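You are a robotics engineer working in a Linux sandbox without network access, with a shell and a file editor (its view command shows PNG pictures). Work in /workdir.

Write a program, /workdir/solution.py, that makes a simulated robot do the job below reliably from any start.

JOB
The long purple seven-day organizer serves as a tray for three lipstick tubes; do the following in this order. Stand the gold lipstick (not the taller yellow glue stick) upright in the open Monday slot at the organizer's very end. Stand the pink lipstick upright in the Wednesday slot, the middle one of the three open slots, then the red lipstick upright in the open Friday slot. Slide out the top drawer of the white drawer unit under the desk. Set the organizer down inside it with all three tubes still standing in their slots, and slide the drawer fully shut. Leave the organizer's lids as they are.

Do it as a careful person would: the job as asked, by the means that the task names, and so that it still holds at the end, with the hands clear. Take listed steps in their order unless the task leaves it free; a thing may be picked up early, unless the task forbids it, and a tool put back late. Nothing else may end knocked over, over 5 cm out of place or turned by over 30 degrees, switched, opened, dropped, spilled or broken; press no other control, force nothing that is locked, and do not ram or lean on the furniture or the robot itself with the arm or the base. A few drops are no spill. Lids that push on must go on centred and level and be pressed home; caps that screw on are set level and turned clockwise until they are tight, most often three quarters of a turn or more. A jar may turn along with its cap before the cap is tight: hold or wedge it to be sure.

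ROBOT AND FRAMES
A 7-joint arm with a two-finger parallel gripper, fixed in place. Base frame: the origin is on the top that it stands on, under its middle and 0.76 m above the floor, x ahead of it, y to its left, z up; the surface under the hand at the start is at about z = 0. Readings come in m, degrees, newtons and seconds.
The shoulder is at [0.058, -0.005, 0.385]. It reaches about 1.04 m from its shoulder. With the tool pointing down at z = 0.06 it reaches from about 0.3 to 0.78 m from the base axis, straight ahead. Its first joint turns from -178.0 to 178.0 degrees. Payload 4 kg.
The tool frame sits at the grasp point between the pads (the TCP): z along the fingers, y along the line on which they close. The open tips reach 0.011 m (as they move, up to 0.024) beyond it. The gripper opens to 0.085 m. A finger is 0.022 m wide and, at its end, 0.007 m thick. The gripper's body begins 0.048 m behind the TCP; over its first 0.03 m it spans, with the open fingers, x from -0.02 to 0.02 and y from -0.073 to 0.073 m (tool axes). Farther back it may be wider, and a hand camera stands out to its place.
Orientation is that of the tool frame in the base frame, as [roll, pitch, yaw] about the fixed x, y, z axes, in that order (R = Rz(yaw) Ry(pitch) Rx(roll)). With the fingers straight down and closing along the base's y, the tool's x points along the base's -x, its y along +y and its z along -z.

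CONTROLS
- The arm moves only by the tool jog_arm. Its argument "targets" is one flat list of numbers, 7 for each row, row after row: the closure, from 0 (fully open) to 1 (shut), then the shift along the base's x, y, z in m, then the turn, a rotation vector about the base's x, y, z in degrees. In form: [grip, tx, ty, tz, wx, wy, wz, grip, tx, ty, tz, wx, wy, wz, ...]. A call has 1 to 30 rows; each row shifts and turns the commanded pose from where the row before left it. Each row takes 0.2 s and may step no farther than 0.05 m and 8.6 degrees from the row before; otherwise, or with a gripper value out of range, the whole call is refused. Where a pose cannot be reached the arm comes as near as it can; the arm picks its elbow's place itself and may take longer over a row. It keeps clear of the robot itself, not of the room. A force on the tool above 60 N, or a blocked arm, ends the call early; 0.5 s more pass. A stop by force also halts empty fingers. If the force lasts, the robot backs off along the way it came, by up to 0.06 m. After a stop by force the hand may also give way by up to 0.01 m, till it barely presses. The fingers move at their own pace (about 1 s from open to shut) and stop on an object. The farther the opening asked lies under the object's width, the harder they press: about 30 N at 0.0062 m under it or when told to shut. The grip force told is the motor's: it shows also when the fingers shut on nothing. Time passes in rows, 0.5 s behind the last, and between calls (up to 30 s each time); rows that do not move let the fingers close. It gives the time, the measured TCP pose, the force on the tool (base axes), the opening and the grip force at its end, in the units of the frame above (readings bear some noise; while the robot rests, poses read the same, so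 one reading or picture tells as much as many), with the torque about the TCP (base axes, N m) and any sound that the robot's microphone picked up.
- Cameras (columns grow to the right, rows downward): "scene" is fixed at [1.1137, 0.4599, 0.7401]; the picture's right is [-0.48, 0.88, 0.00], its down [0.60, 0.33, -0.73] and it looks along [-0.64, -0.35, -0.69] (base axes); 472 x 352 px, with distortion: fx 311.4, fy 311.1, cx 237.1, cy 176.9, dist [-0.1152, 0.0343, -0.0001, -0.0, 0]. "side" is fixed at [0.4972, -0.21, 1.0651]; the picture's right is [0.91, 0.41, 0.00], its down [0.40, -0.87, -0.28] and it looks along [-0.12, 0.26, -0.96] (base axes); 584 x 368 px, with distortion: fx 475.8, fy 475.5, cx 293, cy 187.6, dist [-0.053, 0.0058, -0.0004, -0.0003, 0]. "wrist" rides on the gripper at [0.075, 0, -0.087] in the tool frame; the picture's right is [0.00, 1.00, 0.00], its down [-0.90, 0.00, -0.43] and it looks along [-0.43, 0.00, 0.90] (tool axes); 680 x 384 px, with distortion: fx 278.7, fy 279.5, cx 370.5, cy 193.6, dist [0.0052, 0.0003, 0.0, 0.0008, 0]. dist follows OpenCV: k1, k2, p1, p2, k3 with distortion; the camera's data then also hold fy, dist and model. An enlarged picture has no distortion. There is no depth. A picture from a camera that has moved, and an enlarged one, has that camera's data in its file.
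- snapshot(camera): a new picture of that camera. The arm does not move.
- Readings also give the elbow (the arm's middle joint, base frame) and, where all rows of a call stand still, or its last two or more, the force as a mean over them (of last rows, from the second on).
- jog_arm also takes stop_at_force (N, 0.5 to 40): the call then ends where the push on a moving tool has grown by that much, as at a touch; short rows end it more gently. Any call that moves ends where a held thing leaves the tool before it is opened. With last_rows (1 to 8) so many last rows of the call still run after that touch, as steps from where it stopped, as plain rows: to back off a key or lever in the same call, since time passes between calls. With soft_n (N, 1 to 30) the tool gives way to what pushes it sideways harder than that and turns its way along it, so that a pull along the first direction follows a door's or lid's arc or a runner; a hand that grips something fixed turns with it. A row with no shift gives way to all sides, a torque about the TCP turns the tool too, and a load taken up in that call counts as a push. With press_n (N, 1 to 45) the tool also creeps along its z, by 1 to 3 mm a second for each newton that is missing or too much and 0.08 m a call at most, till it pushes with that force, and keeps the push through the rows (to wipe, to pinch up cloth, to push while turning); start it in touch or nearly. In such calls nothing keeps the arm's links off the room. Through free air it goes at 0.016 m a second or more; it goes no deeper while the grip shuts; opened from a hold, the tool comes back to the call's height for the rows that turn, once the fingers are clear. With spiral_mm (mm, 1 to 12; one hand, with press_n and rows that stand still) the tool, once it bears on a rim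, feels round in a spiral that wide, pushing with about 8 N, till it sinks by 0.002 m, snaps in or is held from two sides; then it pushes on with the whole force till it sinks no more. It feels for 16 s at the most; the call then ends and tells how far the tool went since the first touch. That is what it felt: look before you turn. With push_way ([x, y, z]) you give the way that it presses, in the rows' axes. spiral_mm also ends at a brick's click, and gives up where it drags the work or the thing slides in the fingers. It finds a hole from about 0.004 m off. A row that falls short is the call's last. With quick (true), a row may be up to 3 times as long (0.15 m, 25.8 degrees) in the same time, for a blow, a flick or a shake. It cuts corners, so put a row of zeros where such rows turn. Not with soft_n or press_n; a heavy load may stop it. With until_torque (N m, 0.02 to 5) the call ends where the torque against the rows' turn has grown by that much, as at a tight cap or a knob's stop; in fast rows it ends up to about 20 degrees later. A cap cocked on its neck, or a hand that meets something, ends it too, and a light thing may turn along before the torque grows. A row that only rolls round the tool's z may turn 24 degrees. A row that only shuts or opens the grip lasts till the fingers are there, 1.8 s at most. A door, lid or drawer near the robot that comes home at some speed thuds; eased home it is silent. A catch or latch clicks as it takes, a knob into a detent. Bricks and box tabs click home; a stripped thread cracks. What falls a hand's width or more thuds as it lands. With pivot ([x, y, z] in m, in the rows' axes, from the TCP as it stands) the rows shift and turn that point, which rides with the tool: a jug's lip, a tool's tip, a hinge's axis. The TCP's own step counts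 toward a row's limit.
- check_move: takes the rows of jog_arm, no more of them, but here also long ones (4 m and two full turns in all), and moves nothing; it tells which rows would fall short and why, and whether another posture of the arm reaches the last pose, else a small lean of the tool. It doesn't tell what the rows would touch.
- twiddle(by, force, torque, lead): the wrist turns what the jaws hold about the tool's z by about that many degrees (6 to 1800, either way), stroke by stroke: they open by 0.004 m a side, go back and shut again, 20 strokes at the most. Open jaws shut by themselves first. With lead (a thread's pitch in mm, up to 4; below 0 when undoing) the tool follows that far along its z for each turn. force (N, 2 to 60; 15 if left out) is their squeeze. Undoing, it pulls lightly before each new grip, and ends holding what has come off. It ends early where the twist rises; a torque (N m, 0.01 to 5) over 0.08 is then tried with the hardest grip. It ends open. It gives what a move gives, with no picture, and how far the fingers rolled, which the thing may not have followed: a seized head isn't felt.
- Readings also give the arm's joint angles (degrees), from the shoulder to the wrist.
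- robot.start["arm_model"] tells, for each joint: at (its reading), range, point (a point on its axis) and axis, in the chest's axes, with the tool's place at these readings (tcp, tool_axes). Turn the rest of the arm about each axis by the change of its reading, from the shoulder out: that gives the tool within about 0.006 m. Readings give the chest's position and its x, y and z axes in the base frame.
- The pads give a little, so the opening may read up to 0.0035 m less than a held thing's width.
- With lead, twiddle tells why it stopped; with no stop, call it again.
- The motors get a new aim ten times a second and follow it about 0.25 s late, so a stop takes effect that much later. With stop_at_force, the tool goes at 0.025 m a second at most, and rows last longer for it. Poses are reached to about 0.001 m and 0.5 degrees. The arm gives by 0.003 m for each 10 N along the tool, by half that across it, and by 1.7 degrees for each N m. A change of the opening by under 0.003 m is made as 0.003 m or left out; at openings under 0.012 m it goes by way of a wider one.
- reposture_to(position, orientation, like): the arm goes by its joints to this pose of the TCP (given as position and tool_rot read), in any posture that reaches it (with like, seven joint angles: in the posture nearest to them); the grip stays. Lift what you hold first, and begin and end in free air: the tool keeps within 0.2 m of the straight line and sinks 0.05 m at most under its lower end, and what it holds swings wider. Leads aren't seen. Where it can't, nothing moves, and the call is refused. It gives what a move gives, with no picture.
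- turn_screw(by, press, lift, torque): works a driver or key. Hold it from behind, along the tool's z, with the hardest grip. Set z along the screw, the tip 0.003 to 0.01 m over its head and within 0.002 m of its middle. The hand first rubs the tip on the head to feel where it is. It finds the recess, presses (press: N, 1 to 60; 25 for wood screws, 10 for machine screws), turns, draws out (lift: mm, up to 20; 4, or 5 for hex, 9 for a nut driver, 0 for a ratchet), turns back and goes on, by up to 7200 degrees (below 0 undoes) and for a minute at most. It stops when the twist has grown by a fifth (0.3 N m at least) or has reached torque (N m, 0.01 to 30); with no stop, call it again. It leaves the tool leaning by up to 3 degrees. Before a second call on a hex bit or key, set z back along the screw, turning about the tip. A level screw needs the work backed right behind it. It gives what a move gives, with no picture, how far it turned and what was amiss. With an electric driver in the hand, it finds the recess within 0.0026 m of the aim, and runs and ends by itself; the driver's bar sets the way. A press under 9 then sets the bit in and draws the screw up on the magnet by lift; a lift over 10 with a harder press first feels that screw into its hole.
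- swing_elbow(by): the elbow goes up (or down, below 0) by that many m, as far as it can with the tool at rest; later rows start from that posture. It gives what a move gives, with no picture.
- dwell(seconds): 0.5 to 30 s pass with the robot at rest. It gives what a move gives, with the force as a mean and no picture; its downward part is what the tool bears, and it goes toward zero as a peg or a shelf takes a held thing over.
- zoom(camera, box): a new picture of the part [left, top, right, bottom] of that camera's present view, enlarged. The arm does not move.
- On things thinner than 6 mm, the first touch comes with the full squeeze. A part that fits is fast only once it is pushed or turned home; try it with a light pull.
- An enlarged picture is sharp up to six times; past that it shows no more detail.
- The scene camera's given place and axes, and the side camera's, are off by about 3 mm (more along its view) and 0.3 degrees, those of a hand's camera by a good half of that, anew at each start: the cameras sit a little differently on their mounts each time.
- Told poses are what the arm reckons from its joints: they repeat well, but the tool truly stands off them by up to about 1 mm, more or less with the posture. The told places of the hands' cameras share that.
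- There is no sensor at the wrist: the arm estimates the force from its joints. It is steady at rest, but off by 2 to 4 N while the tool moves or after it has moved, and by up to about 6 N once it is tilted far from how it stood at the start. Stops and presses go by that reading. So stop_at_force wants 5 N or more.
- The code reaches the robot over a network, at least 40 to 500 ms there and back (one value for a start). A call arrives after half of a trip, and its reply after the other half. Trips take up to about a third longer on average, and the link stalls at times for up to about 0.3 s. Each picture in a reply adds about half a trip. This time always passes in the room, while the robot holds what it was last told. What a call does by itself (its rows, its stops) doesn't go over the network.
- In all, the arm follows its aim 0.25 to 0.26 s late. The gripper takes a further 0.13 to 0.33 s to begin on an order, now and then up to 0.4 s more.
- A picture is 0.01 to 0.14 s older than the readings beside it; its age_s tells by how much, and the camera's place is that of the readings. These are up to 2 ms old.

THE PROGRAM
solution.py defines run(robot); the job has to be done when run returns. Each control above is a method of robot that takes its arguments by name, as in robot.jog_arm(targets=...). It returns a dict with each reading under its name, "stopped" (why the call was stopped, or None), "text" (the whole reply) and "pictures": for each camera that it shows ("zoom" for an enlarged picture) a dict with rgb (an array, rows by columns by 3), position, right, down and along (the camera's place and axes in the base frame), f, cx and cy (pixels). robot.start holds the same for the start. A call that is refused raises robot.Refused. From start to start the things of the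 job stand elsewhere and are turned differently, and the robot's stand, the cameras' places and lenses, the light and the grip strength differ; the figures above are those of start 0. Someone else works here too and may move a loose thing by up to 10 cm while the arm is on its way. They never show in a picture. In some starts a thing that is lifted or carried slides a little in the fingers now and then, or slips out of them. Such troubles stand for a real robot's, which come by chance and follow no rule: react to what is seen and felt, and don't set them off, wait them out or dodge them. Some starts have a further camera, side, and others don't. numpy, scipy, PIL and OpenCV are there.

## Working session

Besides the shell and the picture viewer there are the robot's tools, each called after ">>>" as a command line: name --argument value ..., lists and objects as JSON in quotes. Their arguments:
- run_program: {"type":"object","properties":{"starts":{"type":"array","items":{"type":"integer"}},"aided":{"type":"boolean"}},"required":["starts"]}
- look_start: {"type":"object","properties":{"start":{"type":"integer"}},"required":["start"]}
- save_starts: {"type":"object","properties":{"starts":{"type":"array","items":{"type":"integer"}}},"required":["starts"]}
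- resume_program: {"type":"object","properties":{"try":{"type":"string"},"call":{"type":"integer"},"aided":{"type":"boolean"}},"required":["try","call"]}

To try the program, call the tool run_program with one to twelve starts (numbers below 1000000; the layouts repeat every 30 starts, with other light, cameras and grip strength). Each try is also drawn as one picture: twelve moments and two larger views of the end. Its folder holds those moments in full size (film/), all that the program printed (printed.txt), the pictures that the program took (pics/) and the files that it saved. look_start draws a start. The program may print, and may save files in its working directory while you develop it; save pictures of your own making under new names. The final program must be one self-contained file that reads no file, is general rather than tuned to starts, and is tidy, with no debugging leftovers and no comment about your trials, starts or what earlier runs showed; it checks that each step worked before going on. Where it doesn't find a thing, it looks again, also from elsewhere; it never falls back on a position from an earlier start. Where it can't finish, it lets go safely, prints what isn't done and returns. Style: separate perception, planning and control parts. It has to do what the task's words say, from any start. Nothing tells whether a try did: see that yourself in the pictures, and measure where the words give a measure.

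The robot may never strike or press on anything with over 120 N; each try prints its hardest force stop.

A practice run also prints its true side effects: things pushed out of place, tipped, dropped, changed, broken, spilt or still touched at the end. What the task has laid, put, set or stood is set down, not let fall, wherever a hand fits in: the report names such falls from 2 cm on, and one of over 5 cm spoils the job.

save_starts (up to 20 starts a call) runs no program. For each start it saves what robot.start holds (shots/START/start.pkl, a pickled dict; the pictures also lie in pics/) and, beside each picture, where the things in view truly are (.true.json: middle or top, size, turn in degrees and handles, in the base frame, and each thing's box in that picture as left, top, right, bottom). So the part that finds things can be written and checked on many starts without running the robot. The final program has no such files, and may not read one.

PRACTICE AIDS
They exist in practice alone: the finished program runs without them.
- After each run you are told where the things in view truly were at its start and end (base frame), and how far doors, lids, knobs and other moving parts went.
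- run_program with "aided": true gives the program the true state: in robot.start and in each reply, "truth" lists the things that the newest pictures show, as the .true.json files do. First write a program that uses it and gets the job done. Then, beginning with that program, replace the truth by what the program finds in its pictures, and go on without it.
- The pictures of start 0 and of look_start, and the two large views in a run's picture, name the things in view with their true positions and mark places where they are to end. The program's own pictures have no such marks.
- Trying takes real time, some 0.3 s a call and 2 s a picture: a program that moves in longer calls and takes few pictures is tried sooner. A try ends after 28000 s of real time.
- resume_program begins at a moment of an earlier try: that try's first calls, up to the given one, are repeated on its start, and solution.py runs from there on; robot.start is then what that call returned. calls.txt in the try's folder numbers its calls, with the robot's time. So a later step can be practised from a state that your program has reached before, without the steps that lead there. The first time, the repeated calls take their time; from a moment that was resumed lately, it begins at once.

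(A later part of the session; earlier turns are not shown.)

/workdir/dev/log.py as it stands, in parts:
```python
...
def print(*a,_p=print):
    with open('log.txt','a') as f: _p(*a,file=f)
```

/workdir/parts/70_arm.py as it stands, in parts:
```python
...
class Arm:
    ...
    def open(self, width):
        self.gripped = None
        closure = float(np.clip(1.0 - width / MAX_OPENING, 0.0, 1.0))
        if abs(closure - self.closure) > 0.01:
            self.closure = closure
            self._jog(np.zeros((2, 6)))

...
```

View /workdir/runs/069_start2126/film.png

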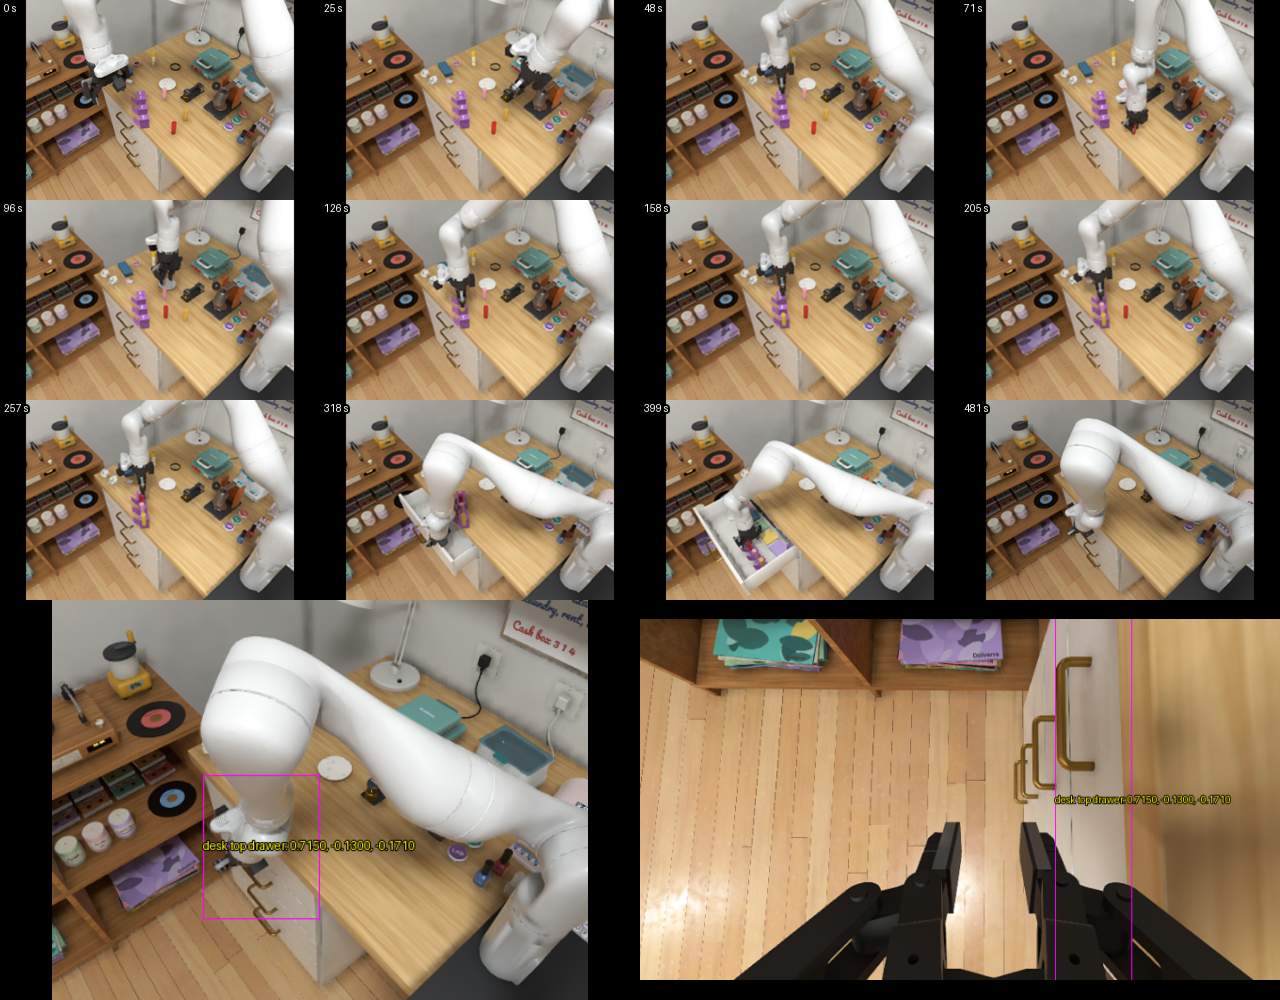

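View /tmp/end_069.png

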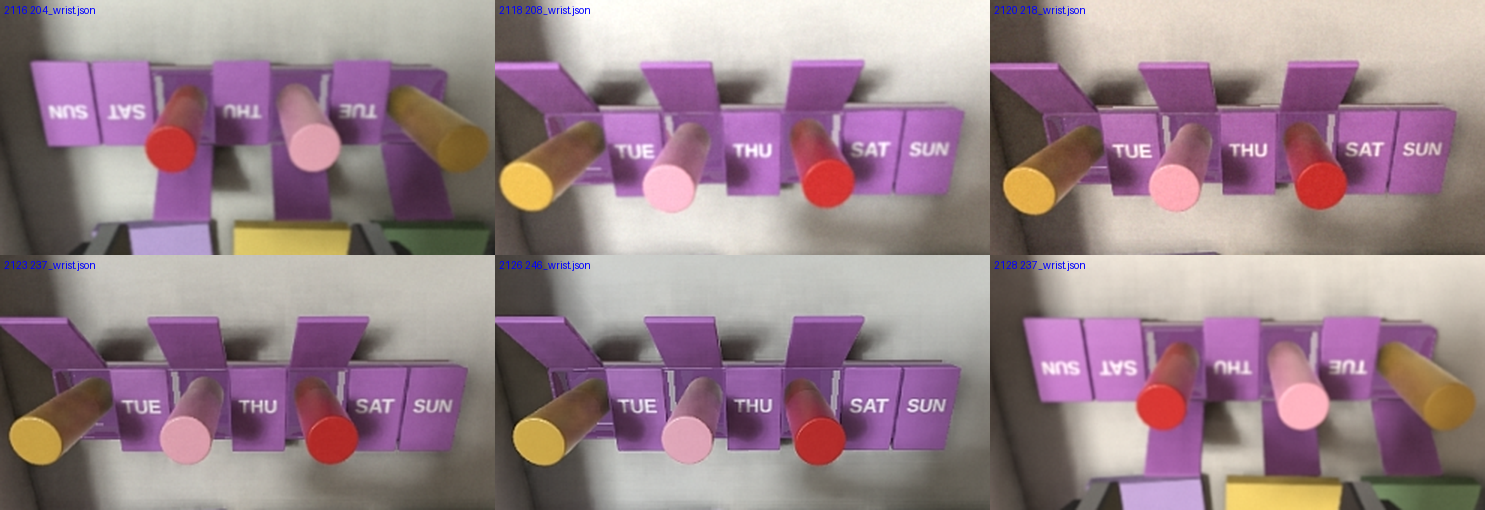

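```bash
cd /workdir && grep -nE "^(class|def) |    def " solution.py | sed -n '/Job\|class .*[Ll]oad/,$p' | head -80; sed -n 1,70p runs/069_start2126/calls.txt | cut -c1-170
```

```text
1312:class Job:
1315:    def __init__(self, robot):
1323:    def way_to(self, goal):
1326:    def travel(self, goal, speed=0.2):
1332:    def straighten(self):
1344:    def look_from(self, tool):
1348:    def first_in_reach(self, tools, purpose, hover=0.0):
1355:    def look_at(self, point, yaws, leans=(0, 15, 30)):
1361:    def places_to_search(self):
1374:    def survey(self):
1400:    def track_tray(self, view):
1410:    def calibrate(self):
1423:    def inspect_tray(self):
1438:    def inspect_tube(self, colour):
1454:    def hover_over_tube(self, colour):
1471:    def take_tube(self, colour):
1483:    def look_at_hold(self):
1491:    def release_tube(self):
1504:    def set_tube_aside(self):
1518:    def lower_tube(self, day, height):
1523:    def hover_over_slot(self, day):
1536:    def insert_tube(self, colour):
1551:    def seat_tube(self, colour):
1567:    def look_at_drawer(self, drawer, out):
1570:    def find_drawer(self):
1585:    def read_drawer(self):
1594:    def slide_drawer(self, way_in, width, target):
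1622:    def open_drawer(self):
1634:    def close_drawer(self):
1645:    def find_spot(self):
1653:    def grip_tray(self, higher=0.0):
1670:    def release_tray(self):
1675:    def take_tray(self):
1683:    def set_tray_down(self, spot):
1698:    def lower_lid(self):
1708:    def latch_lid(self):
1718:    def tray_is_in_order(self):
1737:    def step(self):
1757:    def let_go(self):
1775:    def recover(self):
1786:    def undone(self):
1793:def run(robot):
1 0.2 s snapshot
2 1.8 s jog_arm
3 3.1 s jog_arm
4 4.8 s jog_arm
5 13.1 s reposture_to
6 15.4 s jog_arm
7 17.5 s jog_arm
8 18.8 s jog_arm
9 19.2 s snapshot
10 21.9 s jog_arm
11 22.3 s snapshot
12 25.0 s jog_arm
13 25.4 s snapshot
14 30.1 s snapshot
15 30.7 s snapshot
16 31.6 s check_move
17 33.9 s jog_arm
18 36.2 s jog_arm
19 36.6 s snapshot
20 37.2 s zoom
21 37.8 s check_move
22 40.7 s jog_arm
23 41.1 s snapshot
24 41.7 s zoom
25 44.2 s check_move
26 47.7 s jog_arm
27 48.1 s snapshot
28 49.4 s check_move
29 53.5 s jog_arm
30 53.9 s snapshot
31 57.0 s check_move
32 58.9 s jog_arm
33 61.4 s jog_arm
34 62.9 s jog_arm
35 63.3 s snapshot
36 65.1 s jog_arm
37 68.6 s jog_arm
38 71.1 s jog_arm
39 73.2 s jog_arm
40 73.5 s snapshot
41 74.9 s check_move
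42 76.2 s jog_arm
43 78.3 s jog_arm
44 78.7 s snapshot
45 81.0 s jog_arm
46 84.6 s jog_arm
47 86.3 s jog_arm
48 88.0 s jog_arm
49 90.3 s jog_arm
50 90.7 s snapshot
51 93.0 s jog_arm
52 95.1 s jog_arm
53 96.4 s jog_arm
54 98.3 s jog_arm
55 99.6 s jog_arm
56 101.4 s reposture_to
57 103.2 s check_move
58 104.9 s jog_arm
59 106.8 s jog_arm
60 109.3 s jog_arm
61 109.7 s snapshot
62 111.6 s jog_arm
63 115.1 s jog_arm
64 117.5 s jog_arm
65 119.6 s jog_arm
66 120.0 s snapshot
67 120.8 s check_move
68 122.9 s jog_arm
69 126.0 s jog_arm
70 127.5 s jog_arm
```

```bash
cd /workdir && sed -n 1395,1640p solution.py
```

```text
        for colour, tube in list(world.loose.items()):
            world.note_tube(colour, tube)
            if colour in world.loose and not world.stands_free(tube):
                self.inspect_tube(colour)

    def track_tray(self, view):
        """Note where the view shows the organizer; returns how far that is from where it was."""
        world = self.world
        tray = find_tray(view, world.levels(), world.tray)
        if tray is None:
            raise Trouble("the organizer is not where it was")
        distance, angle = world.tray.gap(tray)
        world.tray = tray
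        return distance + np.radians(angle) * TRAY_HALF_LENGTH

    def calibrate(self):
        """Measure the hand camera's offset by seeing the organizer from two sides."""
        tools, trays = [], []
        for side in (50, -50):
            self.track_tray(self.look_at(self.world.tray.p, [bearing(self.world.tray.p) + side]))
            tools.append(self.arm.pose)
            trays.append(self.world.tray)
        offset = camera_offset(tools, trays)
        if np.any(np.abs(offset) > [0.007, 0.006, 0.012]):
            raise Trouble("the organizer was not at the same place in two views")
        self.eye.offset, self.eye.calibrated = offset, True
        self.world.tray = trays[-1].shifted(-tools[-1].R @ offset)

    def inspect_tray(self):
        """Look at the organizer from near by, and note which tubes stand in their slots."""
        world = self.world
        for _ in range(3):
            view = self.look_at(world.tray.p, (world.tray.yaw + 90, world.tray.yaw - 90))
            if self.track_tray(view) < 0.03:
                break
        for colour in [colour for colour in SLOTS if colour not in world.loose]:
            tube = tube_in_slot(view, world.tray, colour)
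            if tube:
                world.note_tube(colour, tube)
            elif colour in world.seated:
                self.inspect_tube(colour)
        return view

    def inspect_tube(self, colour):
        """Measure a tube that may lie or lean from two sides, and tell its cap from its foot."""
        world, views = self.world, []
        middle = tube_middle(world.tubes()[colour])
        world.forget_tube(colour)
        for side in (50, -50):
            view = self.look_at(middle - 0.03 * UP, bearing(middle) + side + np.array([0, 20, -20]), (0, 30))
            views.append(self.eye.zoom(view, middle, 0.13))
        tube = find_tube(views, colour, world.levels(), world.tray)
        if tube is None:
            raise Trouble(f"the {colour} tube is not where it was")
        tube = fit(views, TUBE, tube, colour, (0.003, 0.003, 0.003, 5, 5, 0), reach=0.003)
        world.note_tube(colour, cap_first(views[-1], tube, colour) if tube.tilt > 50 else tube)

    # -- the tubes

    def hover_over_tube(self, colour):
        """Bring the open hand over the tube, following it if it has been moved; returns the gripping pose."""
        world = self.world
        for _ in range(4):
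            tube = world.loose[colour]
            openings = dict(tube_grips(world, colour))
            tool = self.first_in_reach(list(openings), f"the {colour} tube", 0.06)
            self.arm.open(openings[tool])
            seen = follow_tube(self.look_from(tool.shifted(0.06 * UP)), colour, tube)
            if seen is None:
                break
            world.loose[colour] = seen
            if seen.gap(tube)[0] < 0.007:
                return tool.shifted(seen.p - tube.p)
        world.forget_tube(colour)
        raise Trouble(f"the {colour} tube is not where it was")

    def take_tube(self, colour):
        arm, world = self.arm, self.world
        tool = self.hover_over_tube(colour)
        tube = world.loose.pop(colour)
        arm.go(tool.shifted(0.05 * UP), 0.05)
        arm.go(tool, 0.025, stop_at_force=8)
        arm.grip(2 * TUBE_RADIUS, TUBE_SQUEEZE)
        world.held, world.grip = colour, arm.pose.inverse() @ tube
        world.grip.p[1] = 0.0
        arm.go(tool.shifted(0.04 * UP), 0.06)
        self.look_at_hold()

    def look_at_hold(self):
        """See whether the load has shifted between the fingers; returns the view."""
        view, tool, world = self.eye.look(), self.arm.pose, self.world
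        expected = tool @ world.grip
        seen = held_tray(view, expected) if world.held == "tray" else held_tube(view, tool, world.held, expected)
        world.grip = tool.inverse() @ seen
        return view

    def release_tube(self):
        """Let go of the tube and wipe the pads down along it, again if it comes up with one of them."""
        arm, world = self.arm, self.world
        rest, wiped = arm.pose @ world.grip, arm.aim.shifted(-0.004 * UP)
        arm.open(RELEASE_OPENING)
        for _ in range(3):
            arm.move(wiped, 0.012, stop_at_force=6)
            arm.go(wiped.shifted(0.035 * UP), 0.04)
            if not tube_clings(self.eye.look(), arm.pose, arm.width, world.held, world.grip, rest):
                break
        world.held = None
        arm.go(arm.aim.shifted(0.035 * UP), 0.06)

    def set_tube_aside(self):
        """Put the held tube on a free part of the desk."""
        arm, world = self.arm, self.world
        tool = self.first_in_reach(aside_poses(world.room(), world.edge, arm.aim, world.grip), "a free place", 0.04)
        self.travel(tool.shifted(0.04 * UP), 0.12)
        self.look_at_hold()
        colour, tube = world.held, arm.aim @ world.grip
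        if tube.tilt < 50:
            arm.go(standing(arm.aim, world.grip, tube.p * [1, 1, 0] + 0.02 * UP), 0.05)
        arm.touch_down(0.05)
        tube = arm.pose @ world.grip
        self.release_tube()
        world.loose[colour] = Pose(tube.p * [1, 1, 0]) if tube.tilt < 50 else tube

    def lower_tube(self, day, height):
        """Bring the held tube upright, with its foot at a height over the floor of a slot."""
        arm, world = self.arm, self.world
        arm.go(standing(arm.aim, world.grip, slot_floor(world.tray, day) + height * UP), 0.025, stop_at_force=8)

    def hover_over_slot(self, day):
        """Carry the held tube over its slot, following the organizer if it has been moved."""
        arm, world = self.arm, self.world
        for _ in range(4):
            tools = slot_poses(world.room(), arm.aim, world.grip, world.tray, day)
            tool = self.first_in_reach(tools, "the slot", 0.09)
            self.travel(tool.shifted(0.09 * UP), 0.12)
            if self.track_tray(self.look_at_hold()) < 0.01:
                self.lower_tube(day, 0.035)
                if self.track_tray(self.look_at_hold()) < 0.006:
                    return
        raise Trouble("the organizer does not stay in one place")

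    def insert_tube(self, colour):
        arm, world, day = self.arm, self.world, SLOTS[colour]
        for _ in range(3):
            self.hover_over_slot(day)
            self.lower_tube(day, 0.024)
            touched = arm.touch_down(0.05)
            self.track_tray(self.eye.look())
            tube = arm.pose @ world.grip
            if touched and foot_in_slot(world.tray, colour, tube):
                self.release_tube()
                world.note_tube(colour, Pose(tube.p))
                return
            arm.go(arm.aim.shifted(0.05 * UP), 0.05)
        raise Trouble(f"the {colour} tube does not go into its slot")

    def seat_tube(self, colour):
        """Stand a tube in its slot, or on the desk first if it needs a better grip or its turn has not come."""
        world = self.world
        world.unseat(colour)
        self.take_tube(colour)
        if world.strays() or colour != world.waiting()[0] or not is_firm_grip(world.grip):
            self.set_tube_aside()
            self.straighten()
            return
        self.insert_tube(colour)
        self.inspect_tray()
        if colour not in world.seated:
            raise Trouble(f"the {colour} tube is not standing in its slot")

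    # -- the drawer

    def look_at_drawer(self, drawer, out):
        return self.look_from(drawer_view(self.world.room(), self.arm.width, drawer, out))

    def find_drawer(self):
        world = self.world
        self.arm.open(MAX_OPENING)
        for tool in front_views(world.edge, world.tray.p):
            views = [self.look_from(tool)]
            handle = find_top_handle(views[0], world.edge)
            if handle:
                views.append(self.look_at_drawer(Drawer(handle), 0.1))
                for reach in (0.01, 0.004):
                    handle = fit(views, HANDLE, handle, "brass", (0.01, 0.01, 0.01, 0, 0, 2), reach)
                if drawer_travel(views[1], handle) is not None:
                    world.drawer = Drawer(handle)
                    return
        raise Trouble("the top drawer's handle is not in sight")

    def read_drawer(self):
        drawer = self.world.drawer
        for out in (0.08, 0.0):
            pulled = drawer_travel(self.look_at_drawer(drawer, out), drawer.shut)
            if pulled is not None:
                drawer.pulled = pulled
                return
        raise Trouble("the top drawer's handle is not in sight")

    def slide_drawer(self, way_in, width, target):
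        """Grip the drawer and slide it until it stands out by `target`; the last bit home goes by feel."""
        arm, drawer = self.arm, self.world.drawer
        far, near, grip = way_in(drawer)
        begin, way = drawer.pulled, np.sign(target - drawer.pulled)
        arm.open(width + 0.02)
        self.travel(far)
        arm.go(near, 0.12)
        try:
            arm.go(grip, 0.025, stop_at_force=8)
            arm.grip(width)
            start = arm.pose.p
            for speed in (0.05, 0.03):
                left = way * (max(target, 0.015) - drawer.pulled)
                if left > 0.003:
                    arm.move(arm.aim.shifted(way * left * drawer.out), speed, loaded=True)
                    arm.check_hold()
                    drawer.pulled = begin + (arm.pose.p - start) @ drawer.out
            if target == 0:
                arm.move(arm.aim.shifted(-0.06 * drawer.out), 0.012, loaded=True, stop_at_force=12)
                drawer.pulled = begin + (arm.pose.p - start) @ drawer.out
        finally:
            arm.move(arm.pose, 0.05)
            arm.open(width + 0.02)
            for pose, speed in zip(way_in(drawer)[1::-1], (0.05, 0.12)):
                arm.move(pose, speed)
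        self.read_drawer()

    def open_drawer(self):
        """Start the drawer by its handle, then take it by its rim, which stays within reach."""
        if self.world.drawer is None:
            self.find_drawer()
        drawer = self.world.drawer
        if drawer.pulled < HAND_OVER - 0.02:
            self.slide_drawer(handle_grip, 2 * HANDLE_RADIUS, HAND_OVER)
        if HAND_OVER - 0.02 <= drawer.pulled < WIDE_OPEN - 0.02:
            self.slide_drawer(rim_grip, FRONT_THICKNESS, WIDE_OPEN)
        if drawer.pulled < WIDE_OPEN - 0.02:
            raise Trouble("the drawer has not come out far enough")

    def close_drawer(self):
        drawer = self.world.drawer
        if drawer.pulled > HAND_OVER + 0.01:
            self.slide_drawer(rim_grip, FRONT_THICKNESS, HAND_OVER - 0.01)
        if drawer.pulled <= HAND_OVER + 0.01:
            self.slide_drawer(handle_grip, 2 * HANDLE_RADIUS, 0.0)
        if drawer.pulled > 0.003:
```

```bash
cd /workdir && sed -n 1718,1811p solution.py; grep -n -A14 "def strays" solution.py; grep -n -A22 "def next_tube" solution.py
```

```text
    def tray_is_in_order(self):
        """Check the tubes, and shut the Thursday lid again if the fingers have lifted it."""
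        world = self.world
        while True:
            view = self.inspect_tray()
            if len(world.seated) < len(SLOTS):
                return False
            gaping = lid_angle(view, world.tray, THURSDAY, world.tubes().values()) > 11
            self.lid_ajar = gaping or lip_rise(view, world.tray, THURSDAY) > 0.0018
            if not self.lid_ajar or self.lid_repairs == MOST_LID_REPAIRS:
                return True
            self.lid_repairs += 1
            if gaping:
                self.lower_lid()
            else:
                self.latch_lid()

    # -- the whole

    def step(self):
        """Do what is next."""
        world = self.world
        if world.edge is None or len(world.tubes()) < len(SLOTS):
            self.survey()
        elif not self.eye.calibrated:
            self.calibrate()
        elif world.waiting():
            self.seat_tube(next_tube(world))
        elif not world.stowed:
            self.open_drawer()
            spot = self.find_spot()
            self.straighten()
            if self.tray_is_in_order():
                self.take_tray()
                self.set_tray_down(spot)
        elif world.drawer.pulled < WIDE_OPEN - 0.02 or self.tray_is_in_order():
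            self.close_drawer()
            self.done = True

    def let_go(self):
        """Put down what the hand still holds, open it and lift it clear."""
        arm, world = self.arm, self.world
        arm.wait(1.0)
        if arm.holding:
            try:
                if world.held == "tray":
                    self.set_tray_down(world.tray)
                else:
                    self.set_tube_aside()
            except Trouble:
                if arm.holding:
                    arm.move(arm.aim.shifted(-0.3 * UP), 0.025, stop_at_force=6)
        opening = max(arm.width, (arm.gripped or 0.0) + 0.016)
        world.held = None
        arm.open(opening)
        arm.move(Pose([*arm.aim.p[:2], max(arm.aim.p[2], 0.16)], arm.aim.R), 0.06)

    def recover(self):
        self.let_go()
        if self.world.drawer:
            self.read_drawer()
        self.straighten()
        if self.world.tray and not (self.world.stowed and self.world.drawer.pulled < WIDE_OPEN - 0.02):
            try:
                self.inspect_tray()
            except Trouble:
                self.survey()

    def undone(self):
        world = self.world
        steps = [f"standing the {colour} tube in its slot" for colour in world.waiting()]
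        steps += [] if world.tray and world.stowed else ["putting the organizer in the drawer"]
        return ", ".join(steps + ["shutting the drawer on it"])


def run(robot):
    job, troubles, upset = Job(robot), 0, False
    for _ in range(40):
        try:
            if upset:
                job.recover()
            else:
                job.step()
            upset = False
        except (Trouble, robot.Refused) as trouble:
            print(f"Trouble: {trouble}")
            troubles, upset = troubles + 1, True
        if job.done:
            print("Not done: latching the Thursday lid again." if job.lid_ajar else "The job is done.")
            return
        if troubles > 10:
            break
    job.let_go()
    print(f"Not done: {job.undone()}.")
858:    def strays(self):
859-        """The colours of the loose tubes that rest on the organizer."""
860-        return [colour for colour, tube in self.loose.items()
861-                if self.tray.local(tube_middle(tube))[2] > 0.018 and not self.stands_free(tube)]
862-
863-    def levels(self):
864-        return [0.0] + ([self.drawer.floor] if self.drawer and self.drawer.pulled > 0.1 else [])
865-
866-    def ground(self, points):
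867-        """The height of what lies under the points: the desk's top, or beyond its edge the lowest level."""
868-        lowest = self.drawer.floor if self.drawer else FLOOR_Z
869-        return np.where(self.edge.local(points)[..., 1] < 0, 0.0, lowest) if self.edge else 0.0
870-
871-    def load(self):
872-        """Points of what the hand carries, in the tool frame, or None."""
1041:def next_tube(world):
1042-    """The tube to move next. One that has fallen on the organizer goes first, or a seated one that hems it in."""
1043-    strays, tubes = world.strays(), world.tubes()
1044-    if not strays:
1045-        return world.waiting()[0]
1046-    neighbours = sorted(world.seated, key=lambda colour: tubes[colour].gap(tubes[strays[0]])[0])
1047-    return next((colour for colour in strays + neighbours if tube_grips(world, colour)), strays[0])
1048-
1049-
1050-def slant_cost(room, tube):
1051-    """How hard it is to take a lying tube at half a right angle, from where it can be stood up."""
1052-    tube = Pose(tube.p, axes_along(tube.R[:, 2]))
1053-    tools = [tube_grip(room, tube, angle, swing) for angle in (0, 180) for swing in (45, -45)]
1054-    costs = [strain(tool.shifted(0.06 * UP)) + strain(tool) + room.risk([tool], hand_boxes(TUBE_OPENINGS[1]), 0.025)
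1055-             for tool in tools if tool.tilt > 90]
1056-    return min(costs + [20.0])
1057-
1058-
1059-def is_firm_grip(grip):
1060-    """Whether a tube sits deep and straight enough in the fingers to be stood between the open lids."""
1061-    return grip.tilt > 143 and grip.apply([0, 0, TUBE_LENGTH])[2] < -0.005
1062-
1063-
```

```bash
cd /workdir && ls runs/069_start2126/film; ls runs/069_start2126/pics | grep png | head -40; python3 - <<'E'
from PIL import Image, ImageDraw
import glob
fs=sorted(glob.glob('runs/069_start2126/film/*.png'))+sorted(glob.glob('runs/069_start2126/film/*.jpg'))
ims=[Image.open(f).convert('RGB') for f in fs[:6]]
print([ (f,i.size) for f,i in zip(fs,ims)])
w,h=ims[0].size
W=Image.new('RGB',(w*3,h*2))
for i,(f,t) in enumerate(zip(fs,ims)):
    ImageDraw.Draw(t).text((4,4),f.split('/')[-1],fill=(0,255,0)); W.paste(t,(w*(i%3),h*(i//3)))
W.thumbnail((1800,1200)); W.save('/tmp/f2126.png')
fs=[f for f in sorted(glob.glob('runs/069_start2126/pics/*_wrist.png')) if 28<=int(f.split('/')[-1][:3])<=80]
ims=[Image.open(f).convert('RGB').resize((510,288)) for f in fs]
W=Image.new('RGB',(510*3,288*((len(ims)+2)//3)))
for i,(f,t) in enumerate(zip(fs,ims)):
    ImageDraw.Draw(t).text((4,4),f.split('/')[-1],fill=(0,0,255)); W.paste(t,(510*(i%3),288*(i//3)))
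W.save('/tmp/w2126.png'); print(len(ims),W.size)
E
```

```text
00_0s.png
01_25s.png
02_48s.png
03_71s.png
04_96s.png
05_126s.png
06_158s.png
07_205s.png
08_257s.png
09_318s.png
10_399s.png
11_481s.png
000_scene.png
000_side.png
000_wrist.png
001_scene.png
011_wrist.png
013_wrist.png
016_wrist.png
017_scene.png
018_side.png
023_wrist.png
024_zoom.png
027_wrist.png
028_zoom.png
033_wrist.png
037_wrist.png
043_wrist.png
050_wrist.png
055_wrist.png
063_wrist.png
077_wrist.png
083_wrist.png
089_wrist.png
091_wrist.png
095_wrist.png
100_wrist.png
106_wrist.png
112_wrist.png
118_wrist.png
123_wrist.png
125_wrist.png
129_wrist.png
133_wrist.png
139_wrist.png
144_wrist.png
150_wrist.png
155_wrist.png
157_wrist.png
161_wrist.png
165_wrist.png
170_wrist.png
[('runs/069_start2126/film/00_0s.png', (640, 400)), ('runs/069_start2126/film/01_25s.png', (640, 400)), ('runs/069_start2126/film/02_48s.png', (640, 400)), ('runs/069_start2126/film/03_71s.png', (640, 400)), ('runs/069_start2126/film/04_96s.png', (640, 400)), ('runs/069_start2126/film/05_126s.png', (640, 400))]
7 (1530, 864)
```

View /tmp/f2126.png

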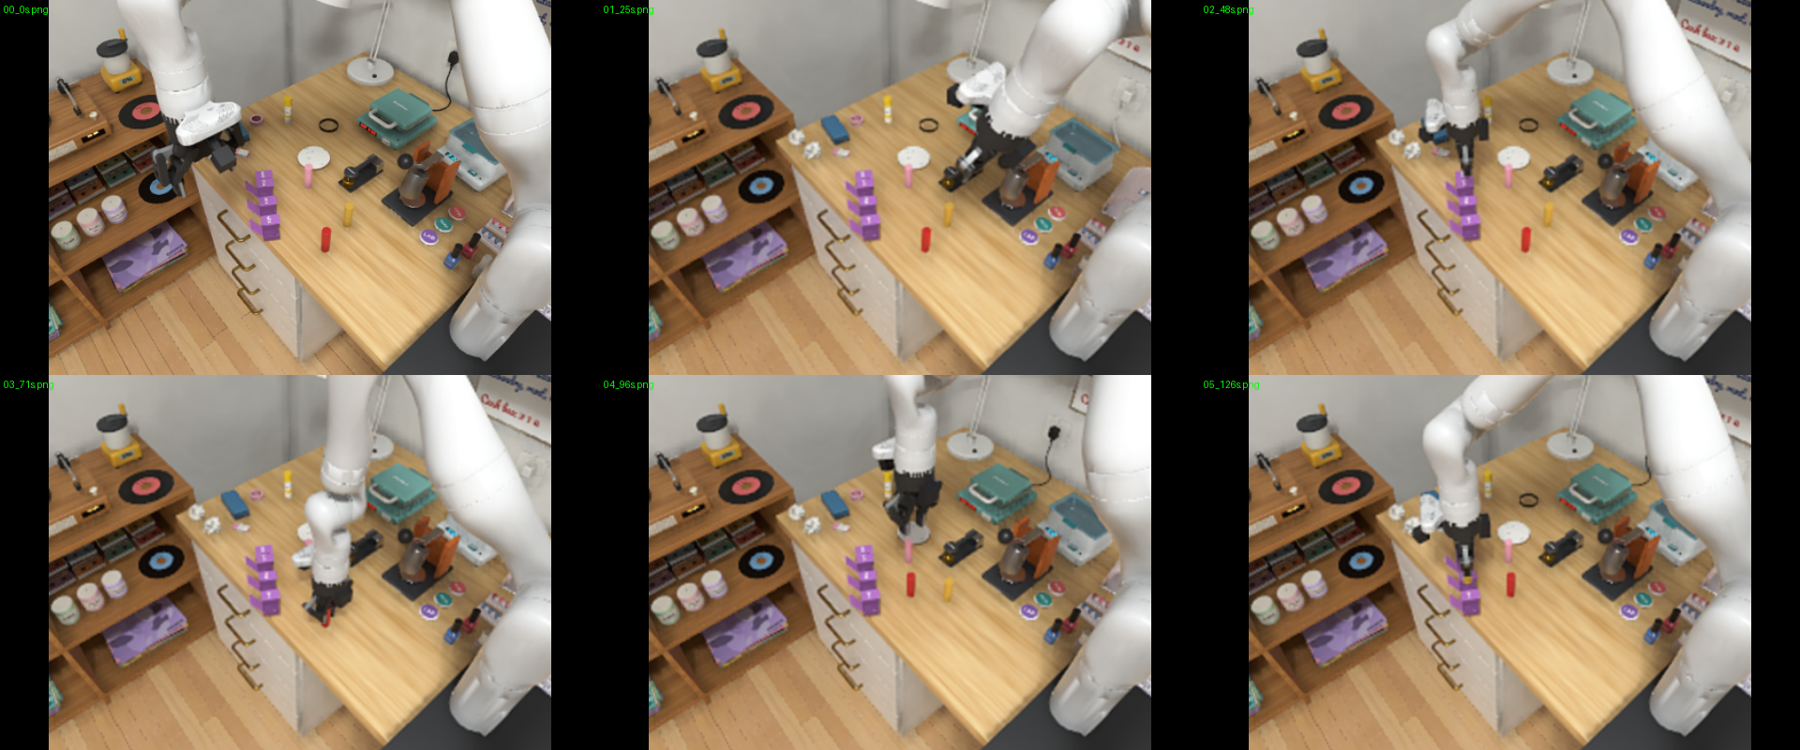

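View /tmp/w2126.png

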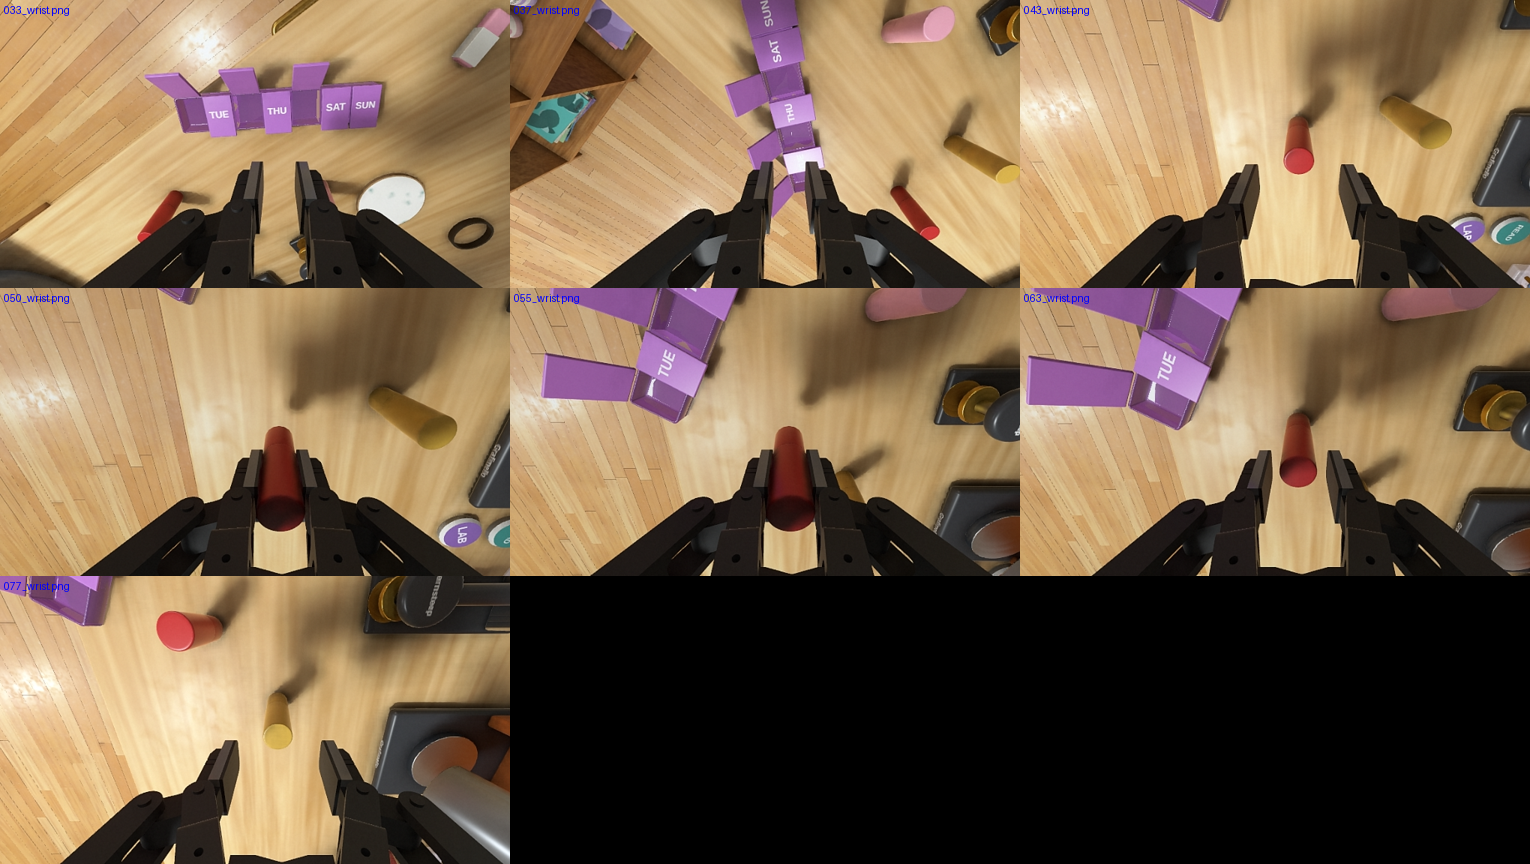

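```bash
cd /workdir && ls dev parts; cat build.sh; sed -n 795,862p solution.py; sed -n 1360,1400p solution.py
```

```text
dev:
c1.py
c2.py
cams.py
common.py
e1.py
e10.py
e11.py
e12.py
e13.py
e14.py
e15.py
e16.py
e17.py
e2.py
e3.py
e4.py
e5.py
e6.py
e7.py
e8.py
e9.py
ed.py
endview.py
ev.py
f1.py
fault.py
h1.py
lg.py
lip.py
lipf.py
log.py
m1.py
m2.py
m3.py
p1.py
pm.py
r1.py
r2.py
r3.py
s1.py
seed.py
seedx.py
sh.py
show.py
starts.py
sv.py
t1.py
t10.py
t11.py
t12.py
t13.py
t14.py
t15.py
t16.py
t17.py
t18.py
t19.py
t2.py
t20.py
t21.py
t22.py
t23.py
t24.py
t25.py
t26.py
t27.py
t28.py
t29.py
t3.py
t30.py
t31.py
t4.py
t5.py
t6.py
t7.py
t8.py
t9.py
viz.py
wrap.py

parts:
00_head.py
05_const.py
10_geometry.py
15_shapes.py
20_camera.py
25_fit.py
30_find.py
40_world.py
45_plan.py
70_arm.py
80_job.py
#!/bin/bash
# build.sh [dev main]  -> solution.py
cd /workdir
python3 - "$@" <<'P'
import sys,glob
files=sorted(glob.glob('parts/*.py'))+sys.argv[1:]
open('solution.py','w').write('\n\n\n'.join(open(f).read().strip('\n') for f in files)+'\n')
P
python3 -m py_compile solution.py && wc -l solution.py
    """The top drawer, placed by where its handle is when it is shut."""

    def __init__(self, handle):
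        self.shut = handle
        self.along, self.out = along_edge(handle), handle.R[:, 1]
        self.floor = handle.p[2] + DRAWER_FLOOR_Z
        self.pulled = 0.0

    def at(self, along, out, up):
        """A point given from the middle of the handle as it stands now."""
        return self.shut.p + along * self.along + (out + self.pulled) * self.out + up * UP

    def walls(self):
        ends, heights = (-DRAWER_HALF_WIDTH, DRAWER_HALF_WIDTH), (DRAWER_FLOOR_Z, RIM_Z)
        front = box(ends, (-HANDLE_STANDOFF - FRONT_THICKNESS, -HANDLE_STANDOFF), heights)
        sides = [box((end, end * 1.05), (-0.4, -HANDLE_STANDOFF), heights) for end in ends]
        handle = self.shut.shifted(self.pulled * self.out)
        return handle.apply(np.vstack([dotted(wall, 0.015) for wall in [front] + sides]))


class World:
    """Where the things were last seen. `held` is a tube's colour or "tray", `grip` its pose in the tool frame."""

    def __init__(self):
        self.tray = self.edge = self.drawer = None
        self.held = self.grip = None
        self.loose = {}
        self.seated = {}
        self.clutter = np.zeros((0, 3))

    @property
    def stowed(self):
        return self.tray.p[2] < -0.05

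    def tubes(self):
        """The pose of each tube that isn't in the hand; seated ones ride with the organizer."""
        return {**self.loose, **{colour: self.tray @ tube for colour, tube in self.seated.items()}}

    def waiting(self):
        """The colours of the tubes that are still to be stood in their slots, in the job's order."""
        return [colour for colour in SLOTS if colour not in self.seated]

    def forget_tube(self, colour):
        self.loose.pop(colour, None)
        self.seated.pop(colour, None)

    def unseat(self, colour):
        self.loose[colour] = self.tubes()[colour]
        self.seated.pop(colour, None)

    def note_tube(self, colour, tube):
        """Keep a tube's pose, as seated if it stands upright in its slot."""
        self.forget_tube(colour)
        if tube.tilt < 8 and foot_in_slot(self.tray, colour, tube):
            self.seated[colour] = self.tray.inverse() @ tube
        else:
            self.loose[colour] = tube

    def stands_free(self, tube):
        """Whether a tube simply stands on the desk, away from the organizer."""
        beside = np.any(np.abs(self.tray.local(tube.p)[:2]) > [TRAY_HALF_LENGTH, TRAY_HALF_WIDTH])
        return bool(tube.tilt < 1 and abs(tube.p[2]) < 0.002 and beside)

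    def strays(self):
        """The colours of the loose tubes that rest on the organizer."""
        return [colour for colour, tube in self.loose.items()
                if self.tray.local(tube_middle(tube))[2] > 0.018 and not self.stands_free(tube)]


    def places_to_search(self):
        world = self.world
        if world.tray:
            yield world.tray.p
        if world.drawer:
            yield world.drawer.at(0, -0.15, 0)
        for view in self.eye.fixed_views():
            tray = find_tray(view, world.levels())
            if tray:
                yield tray.p
        for way in (20, 45, 0):
            yield 0.55 * heading(way)

    def survey(self):
        """Look from high up, at one place after another, until the organizer, the edge and the tubes are known."""
        world, found, all_views = self.world, None, []
        for focus in self.places_to_search():
            self.straighten()
            self.arm.open(0.02)
            views = [self.look_from(tool) for tool in lookouts(focus)]
            all_views += views
            found = next(filter(None, (find_tray(view, world.levels(), world.tray) for view in views)), found)
            world.tray = found or world.tray
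            world.edge = world.edge or find_desk_edge(views, focus)
            for colour in world.waiting():
                tube, before = find_tube(views, colour, world.levels(), found), world.loose.get(colour)
                if tube and not (before and np.linalg.norm(tube_middle(tube) - tube_middle(before)) < 0.02):
                    world.loose[colour] = tube
            if found and world.edge and len(world.tubes()) == len(SLOTS):
                break
        else:
            raise Trouble("not all of the things are in sight")
        known = placed(TRAY, found) + [piece for tube in world.tubes().values() for piece in placed(TUBE, tube)]
        world.clutter = find_clutter(all_views + list(self.eye.fixed_views()), found.p, known, world.edge)
        for colour, tube in list(world.loose.items()):
            world.note_tube(colour, tube)
            if colour in world.loose and not world.stands_free(tube):
                self.inspect_tube(colour)

    def track_tray(self, view):
```

```bash
cd /workdir && grep -n "^def \|^class " solution.py | sed -n 1,75p; grep -n -A48 "^def find_tube(" solution.py
```

```text
52:def unit(v):
57:def heading(angle):
63:def bearing(v):
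67:def wrap(angle):
71:def turn(axis, degrees):
75:def turn_onto(a, b):
80:def rotvec(matrix):
84:def angle_between(a, b):
88:def axes_along(z):
95:def tool_axes(yaw, lean=0.0):
102:class Pose:
151:def level_pose(x, y, z, yaw):
157:def box(xs, ys, zs):
161:def rod(start, end, radius, sides=24, bevel=0.001):
170:def placed(shape, pose):
174:def dotted(corners, spacing=0.005):
180:def lid_piece(day, angle):
186:def handle_shape():
194:def tip_reach(opening):
199:def finger_boxes(opening):
225:def slot_floor(tray, day):
229:def foot_in_slot(tray, colour, tube):
236:class View:
301:def grown(mask, pixels):
308:def sample(image, pixels, outside=0.0):
316:def outline(view, shape, pose, spacing=3.0):
343:def find_edges(view, colour, pixels, normals, reach, hidden):
367:def fit(views, shape, pose, colour, freedom, reach=0.008, hidden=None):
402:def agreement(view, shape, pose, colour, covered=False):
416:def edge_support(view, shape, pose, hidden):
428:def blobs(mask, least):
435:def before_tray(view):
441:def tray_overlap(view, tray, hidden):
449:def find_tray(view, levels, expected=None):
471:def held_tray(view, expected):
480:def camera_offset(tools, trays):
486:def lid_angle(view, tray, day, tubes):
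494:def lip_rise(view, tray, day):
514:def tube_pose(middle, axis):
518:def tube_middle(tube):
522:def tube_votes(view, colour, middles, axes):
538:def best_tube_guesses(views, colour, middles, axes, count):
549:def colour_seeds(view, colour):
554:def resting_guesses(view, colour, levels, tray):
568:def leaning_guesses(views, colour, levels, tray):
584:def tube_score(views, tube, colour):
594:def tube_in_slot(view, tray, colour):
605:def find_tube(views, colour, levels, tray):
615:def follow_tube(view, colour, expected):
627:def cap_first(view, tube, colour):
646:def slide_scores(view, colour, tube, side, slides):
671:def held_tube(view, tool, colour, expected):
687:def tube_clings(view, tool, opening, colour, grip, rest):
696:def likeness(a, b):
709:def find_desk_edge(views, around):
735:def find_top_handle(view, edge):
753:def drawer_travel(view, shut):
762:def bareness(view, spot):
770:def find_clutter(views, around, known, edge):
789:def along_edge(edge):
794:class Drawer:
815:class World:
887:def hand_boxes(opening, load=None):
893:class Room:
930:def strain(tool):
940:def ranked(options):
945:def descent(tool):
949:def between(here, goal, share):
956:def route(room, here, goal, boxes):
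971:def home_poses(near):
978:def camera_at(eye, yaw, lean=0.0):
984:def lookouts(focus):
991:def close_views(room, here, point, yaws, leans):
1001:def off_ground(room, tool):
1007:def tube_grip(room, tube, angle, swing, place=GRIP_PLACES[0]):
605:def find_tube(views, colour, levels, tray):
606-    """The tube of that colour as two or more views show it, or None. Plain ways to rest are preferred to a slant."""
607-    guesses = [guess for view in views for guess in resting_guesses(view, colour, levels, tray)]
608-    guesses = sorted(guesses, key=lambda guess: -tube_score(views, guess[0], colour))[:6]
609-    guesses += leaning_guesses(views, colour, levels, tray)
610-    poses = [fit(views, TUBE, guess, colour, freedom, reach=0.006) for guess, (freedom, _) in guesses]
611-    scores = [tube_score(views, pose, colour) - odds for pose, (_, (_, odds)) in zip(poses, guesses)]
612-    return poses[int(np.argmax(scores))] if max(scores, default=0.0) > 0.6 else None
613-
614-
615-def follow_tube(view, colour, expected):
616-    """The tube near where it is expected, at the same height and slant, or None."""
617-    middle = tube_middle(expected)
618-    middles = view.on_level(colour_seeds(view, colour), middle[2])
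619-    middles = middles[np.linalg.norm(middles - middle, axis=1) < 0.13]
620-    guesses = [expected] + best_tube_guesses([view], colour, middles, expected.R[:, 2], 2)
621-    freedom = (0.005, 0.005, 0, 0, 0, 0) if expected.tilt < 50 else (0, 0.005, 0.005, 0, 0, 0)
622-    poses = [fit([view], TUBE, guess, colour, freedom, reach=0.006) for guess in guesses]
623-    scores = [tube_score([view], pose, colour) - 0.15 * np.tanh(pose.gap(expected)[0] / 0.05) for pose in poses]
624-    return expected.shifted((poses[np.argmax(scores)].p - expected.p) * [1, 1, 0]) if max(scores) > 0.55 else None
625-
626-
627-def cap_first(view, tube, colour):
628-    """A lying tube's pose with its axis toward the cap, which is the thicker end."""
629-    middle, axis = tube_middle(tube), tube.R[:, 2]
630-    side = unit(np.cross(axis, middle - view.pose.p))
631-    widths = []
632-    for way in (1, -1):
633-        spine = middle + np.outer(way * np.linspace(0.012, 0.033, 20), axis)
634-        width = 0.0
635-        for edge in (side, -side):
636-            pixels = view.project(spine + TUBE_RADIUS * edge)
637-            outward = pixels - view.project(spine)
638-            radius = np.linalg.norm(outward, axis=1)
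639-            reach = float(np.round(0.15 * radius.mean() + 1))
640-            offsets, _ = find_edges(view, colour, pixels, outward / radius[:, None], reach, view.fingers)
641-            width += np.median(offsets / radius)
642-        widths.append(width)
643-    return tube_pose(middle, axis if widths[0] > widths[1] else -axis)
644-
645-
646-def slide_scores(view, colour, tube, side, slides):
647-    """How well a held tube's rims, sides and colour show, for each slide along its axis."""
648-    axis = tube.R[:, 2]
649-    front = np.cross(side, axis)
650-    front *= np.sign(front @ (view.pose.p - tube.p))
651-    arc = np.array([turn(axis, angle) @ front for angle in range(-45, 46, 15)])
652-    flanks = np.array([way * FOOT_RADIUS * side + height * axis for way in (-1, 1) for height in (0.004, 0.01, 0.016)])
653-
```

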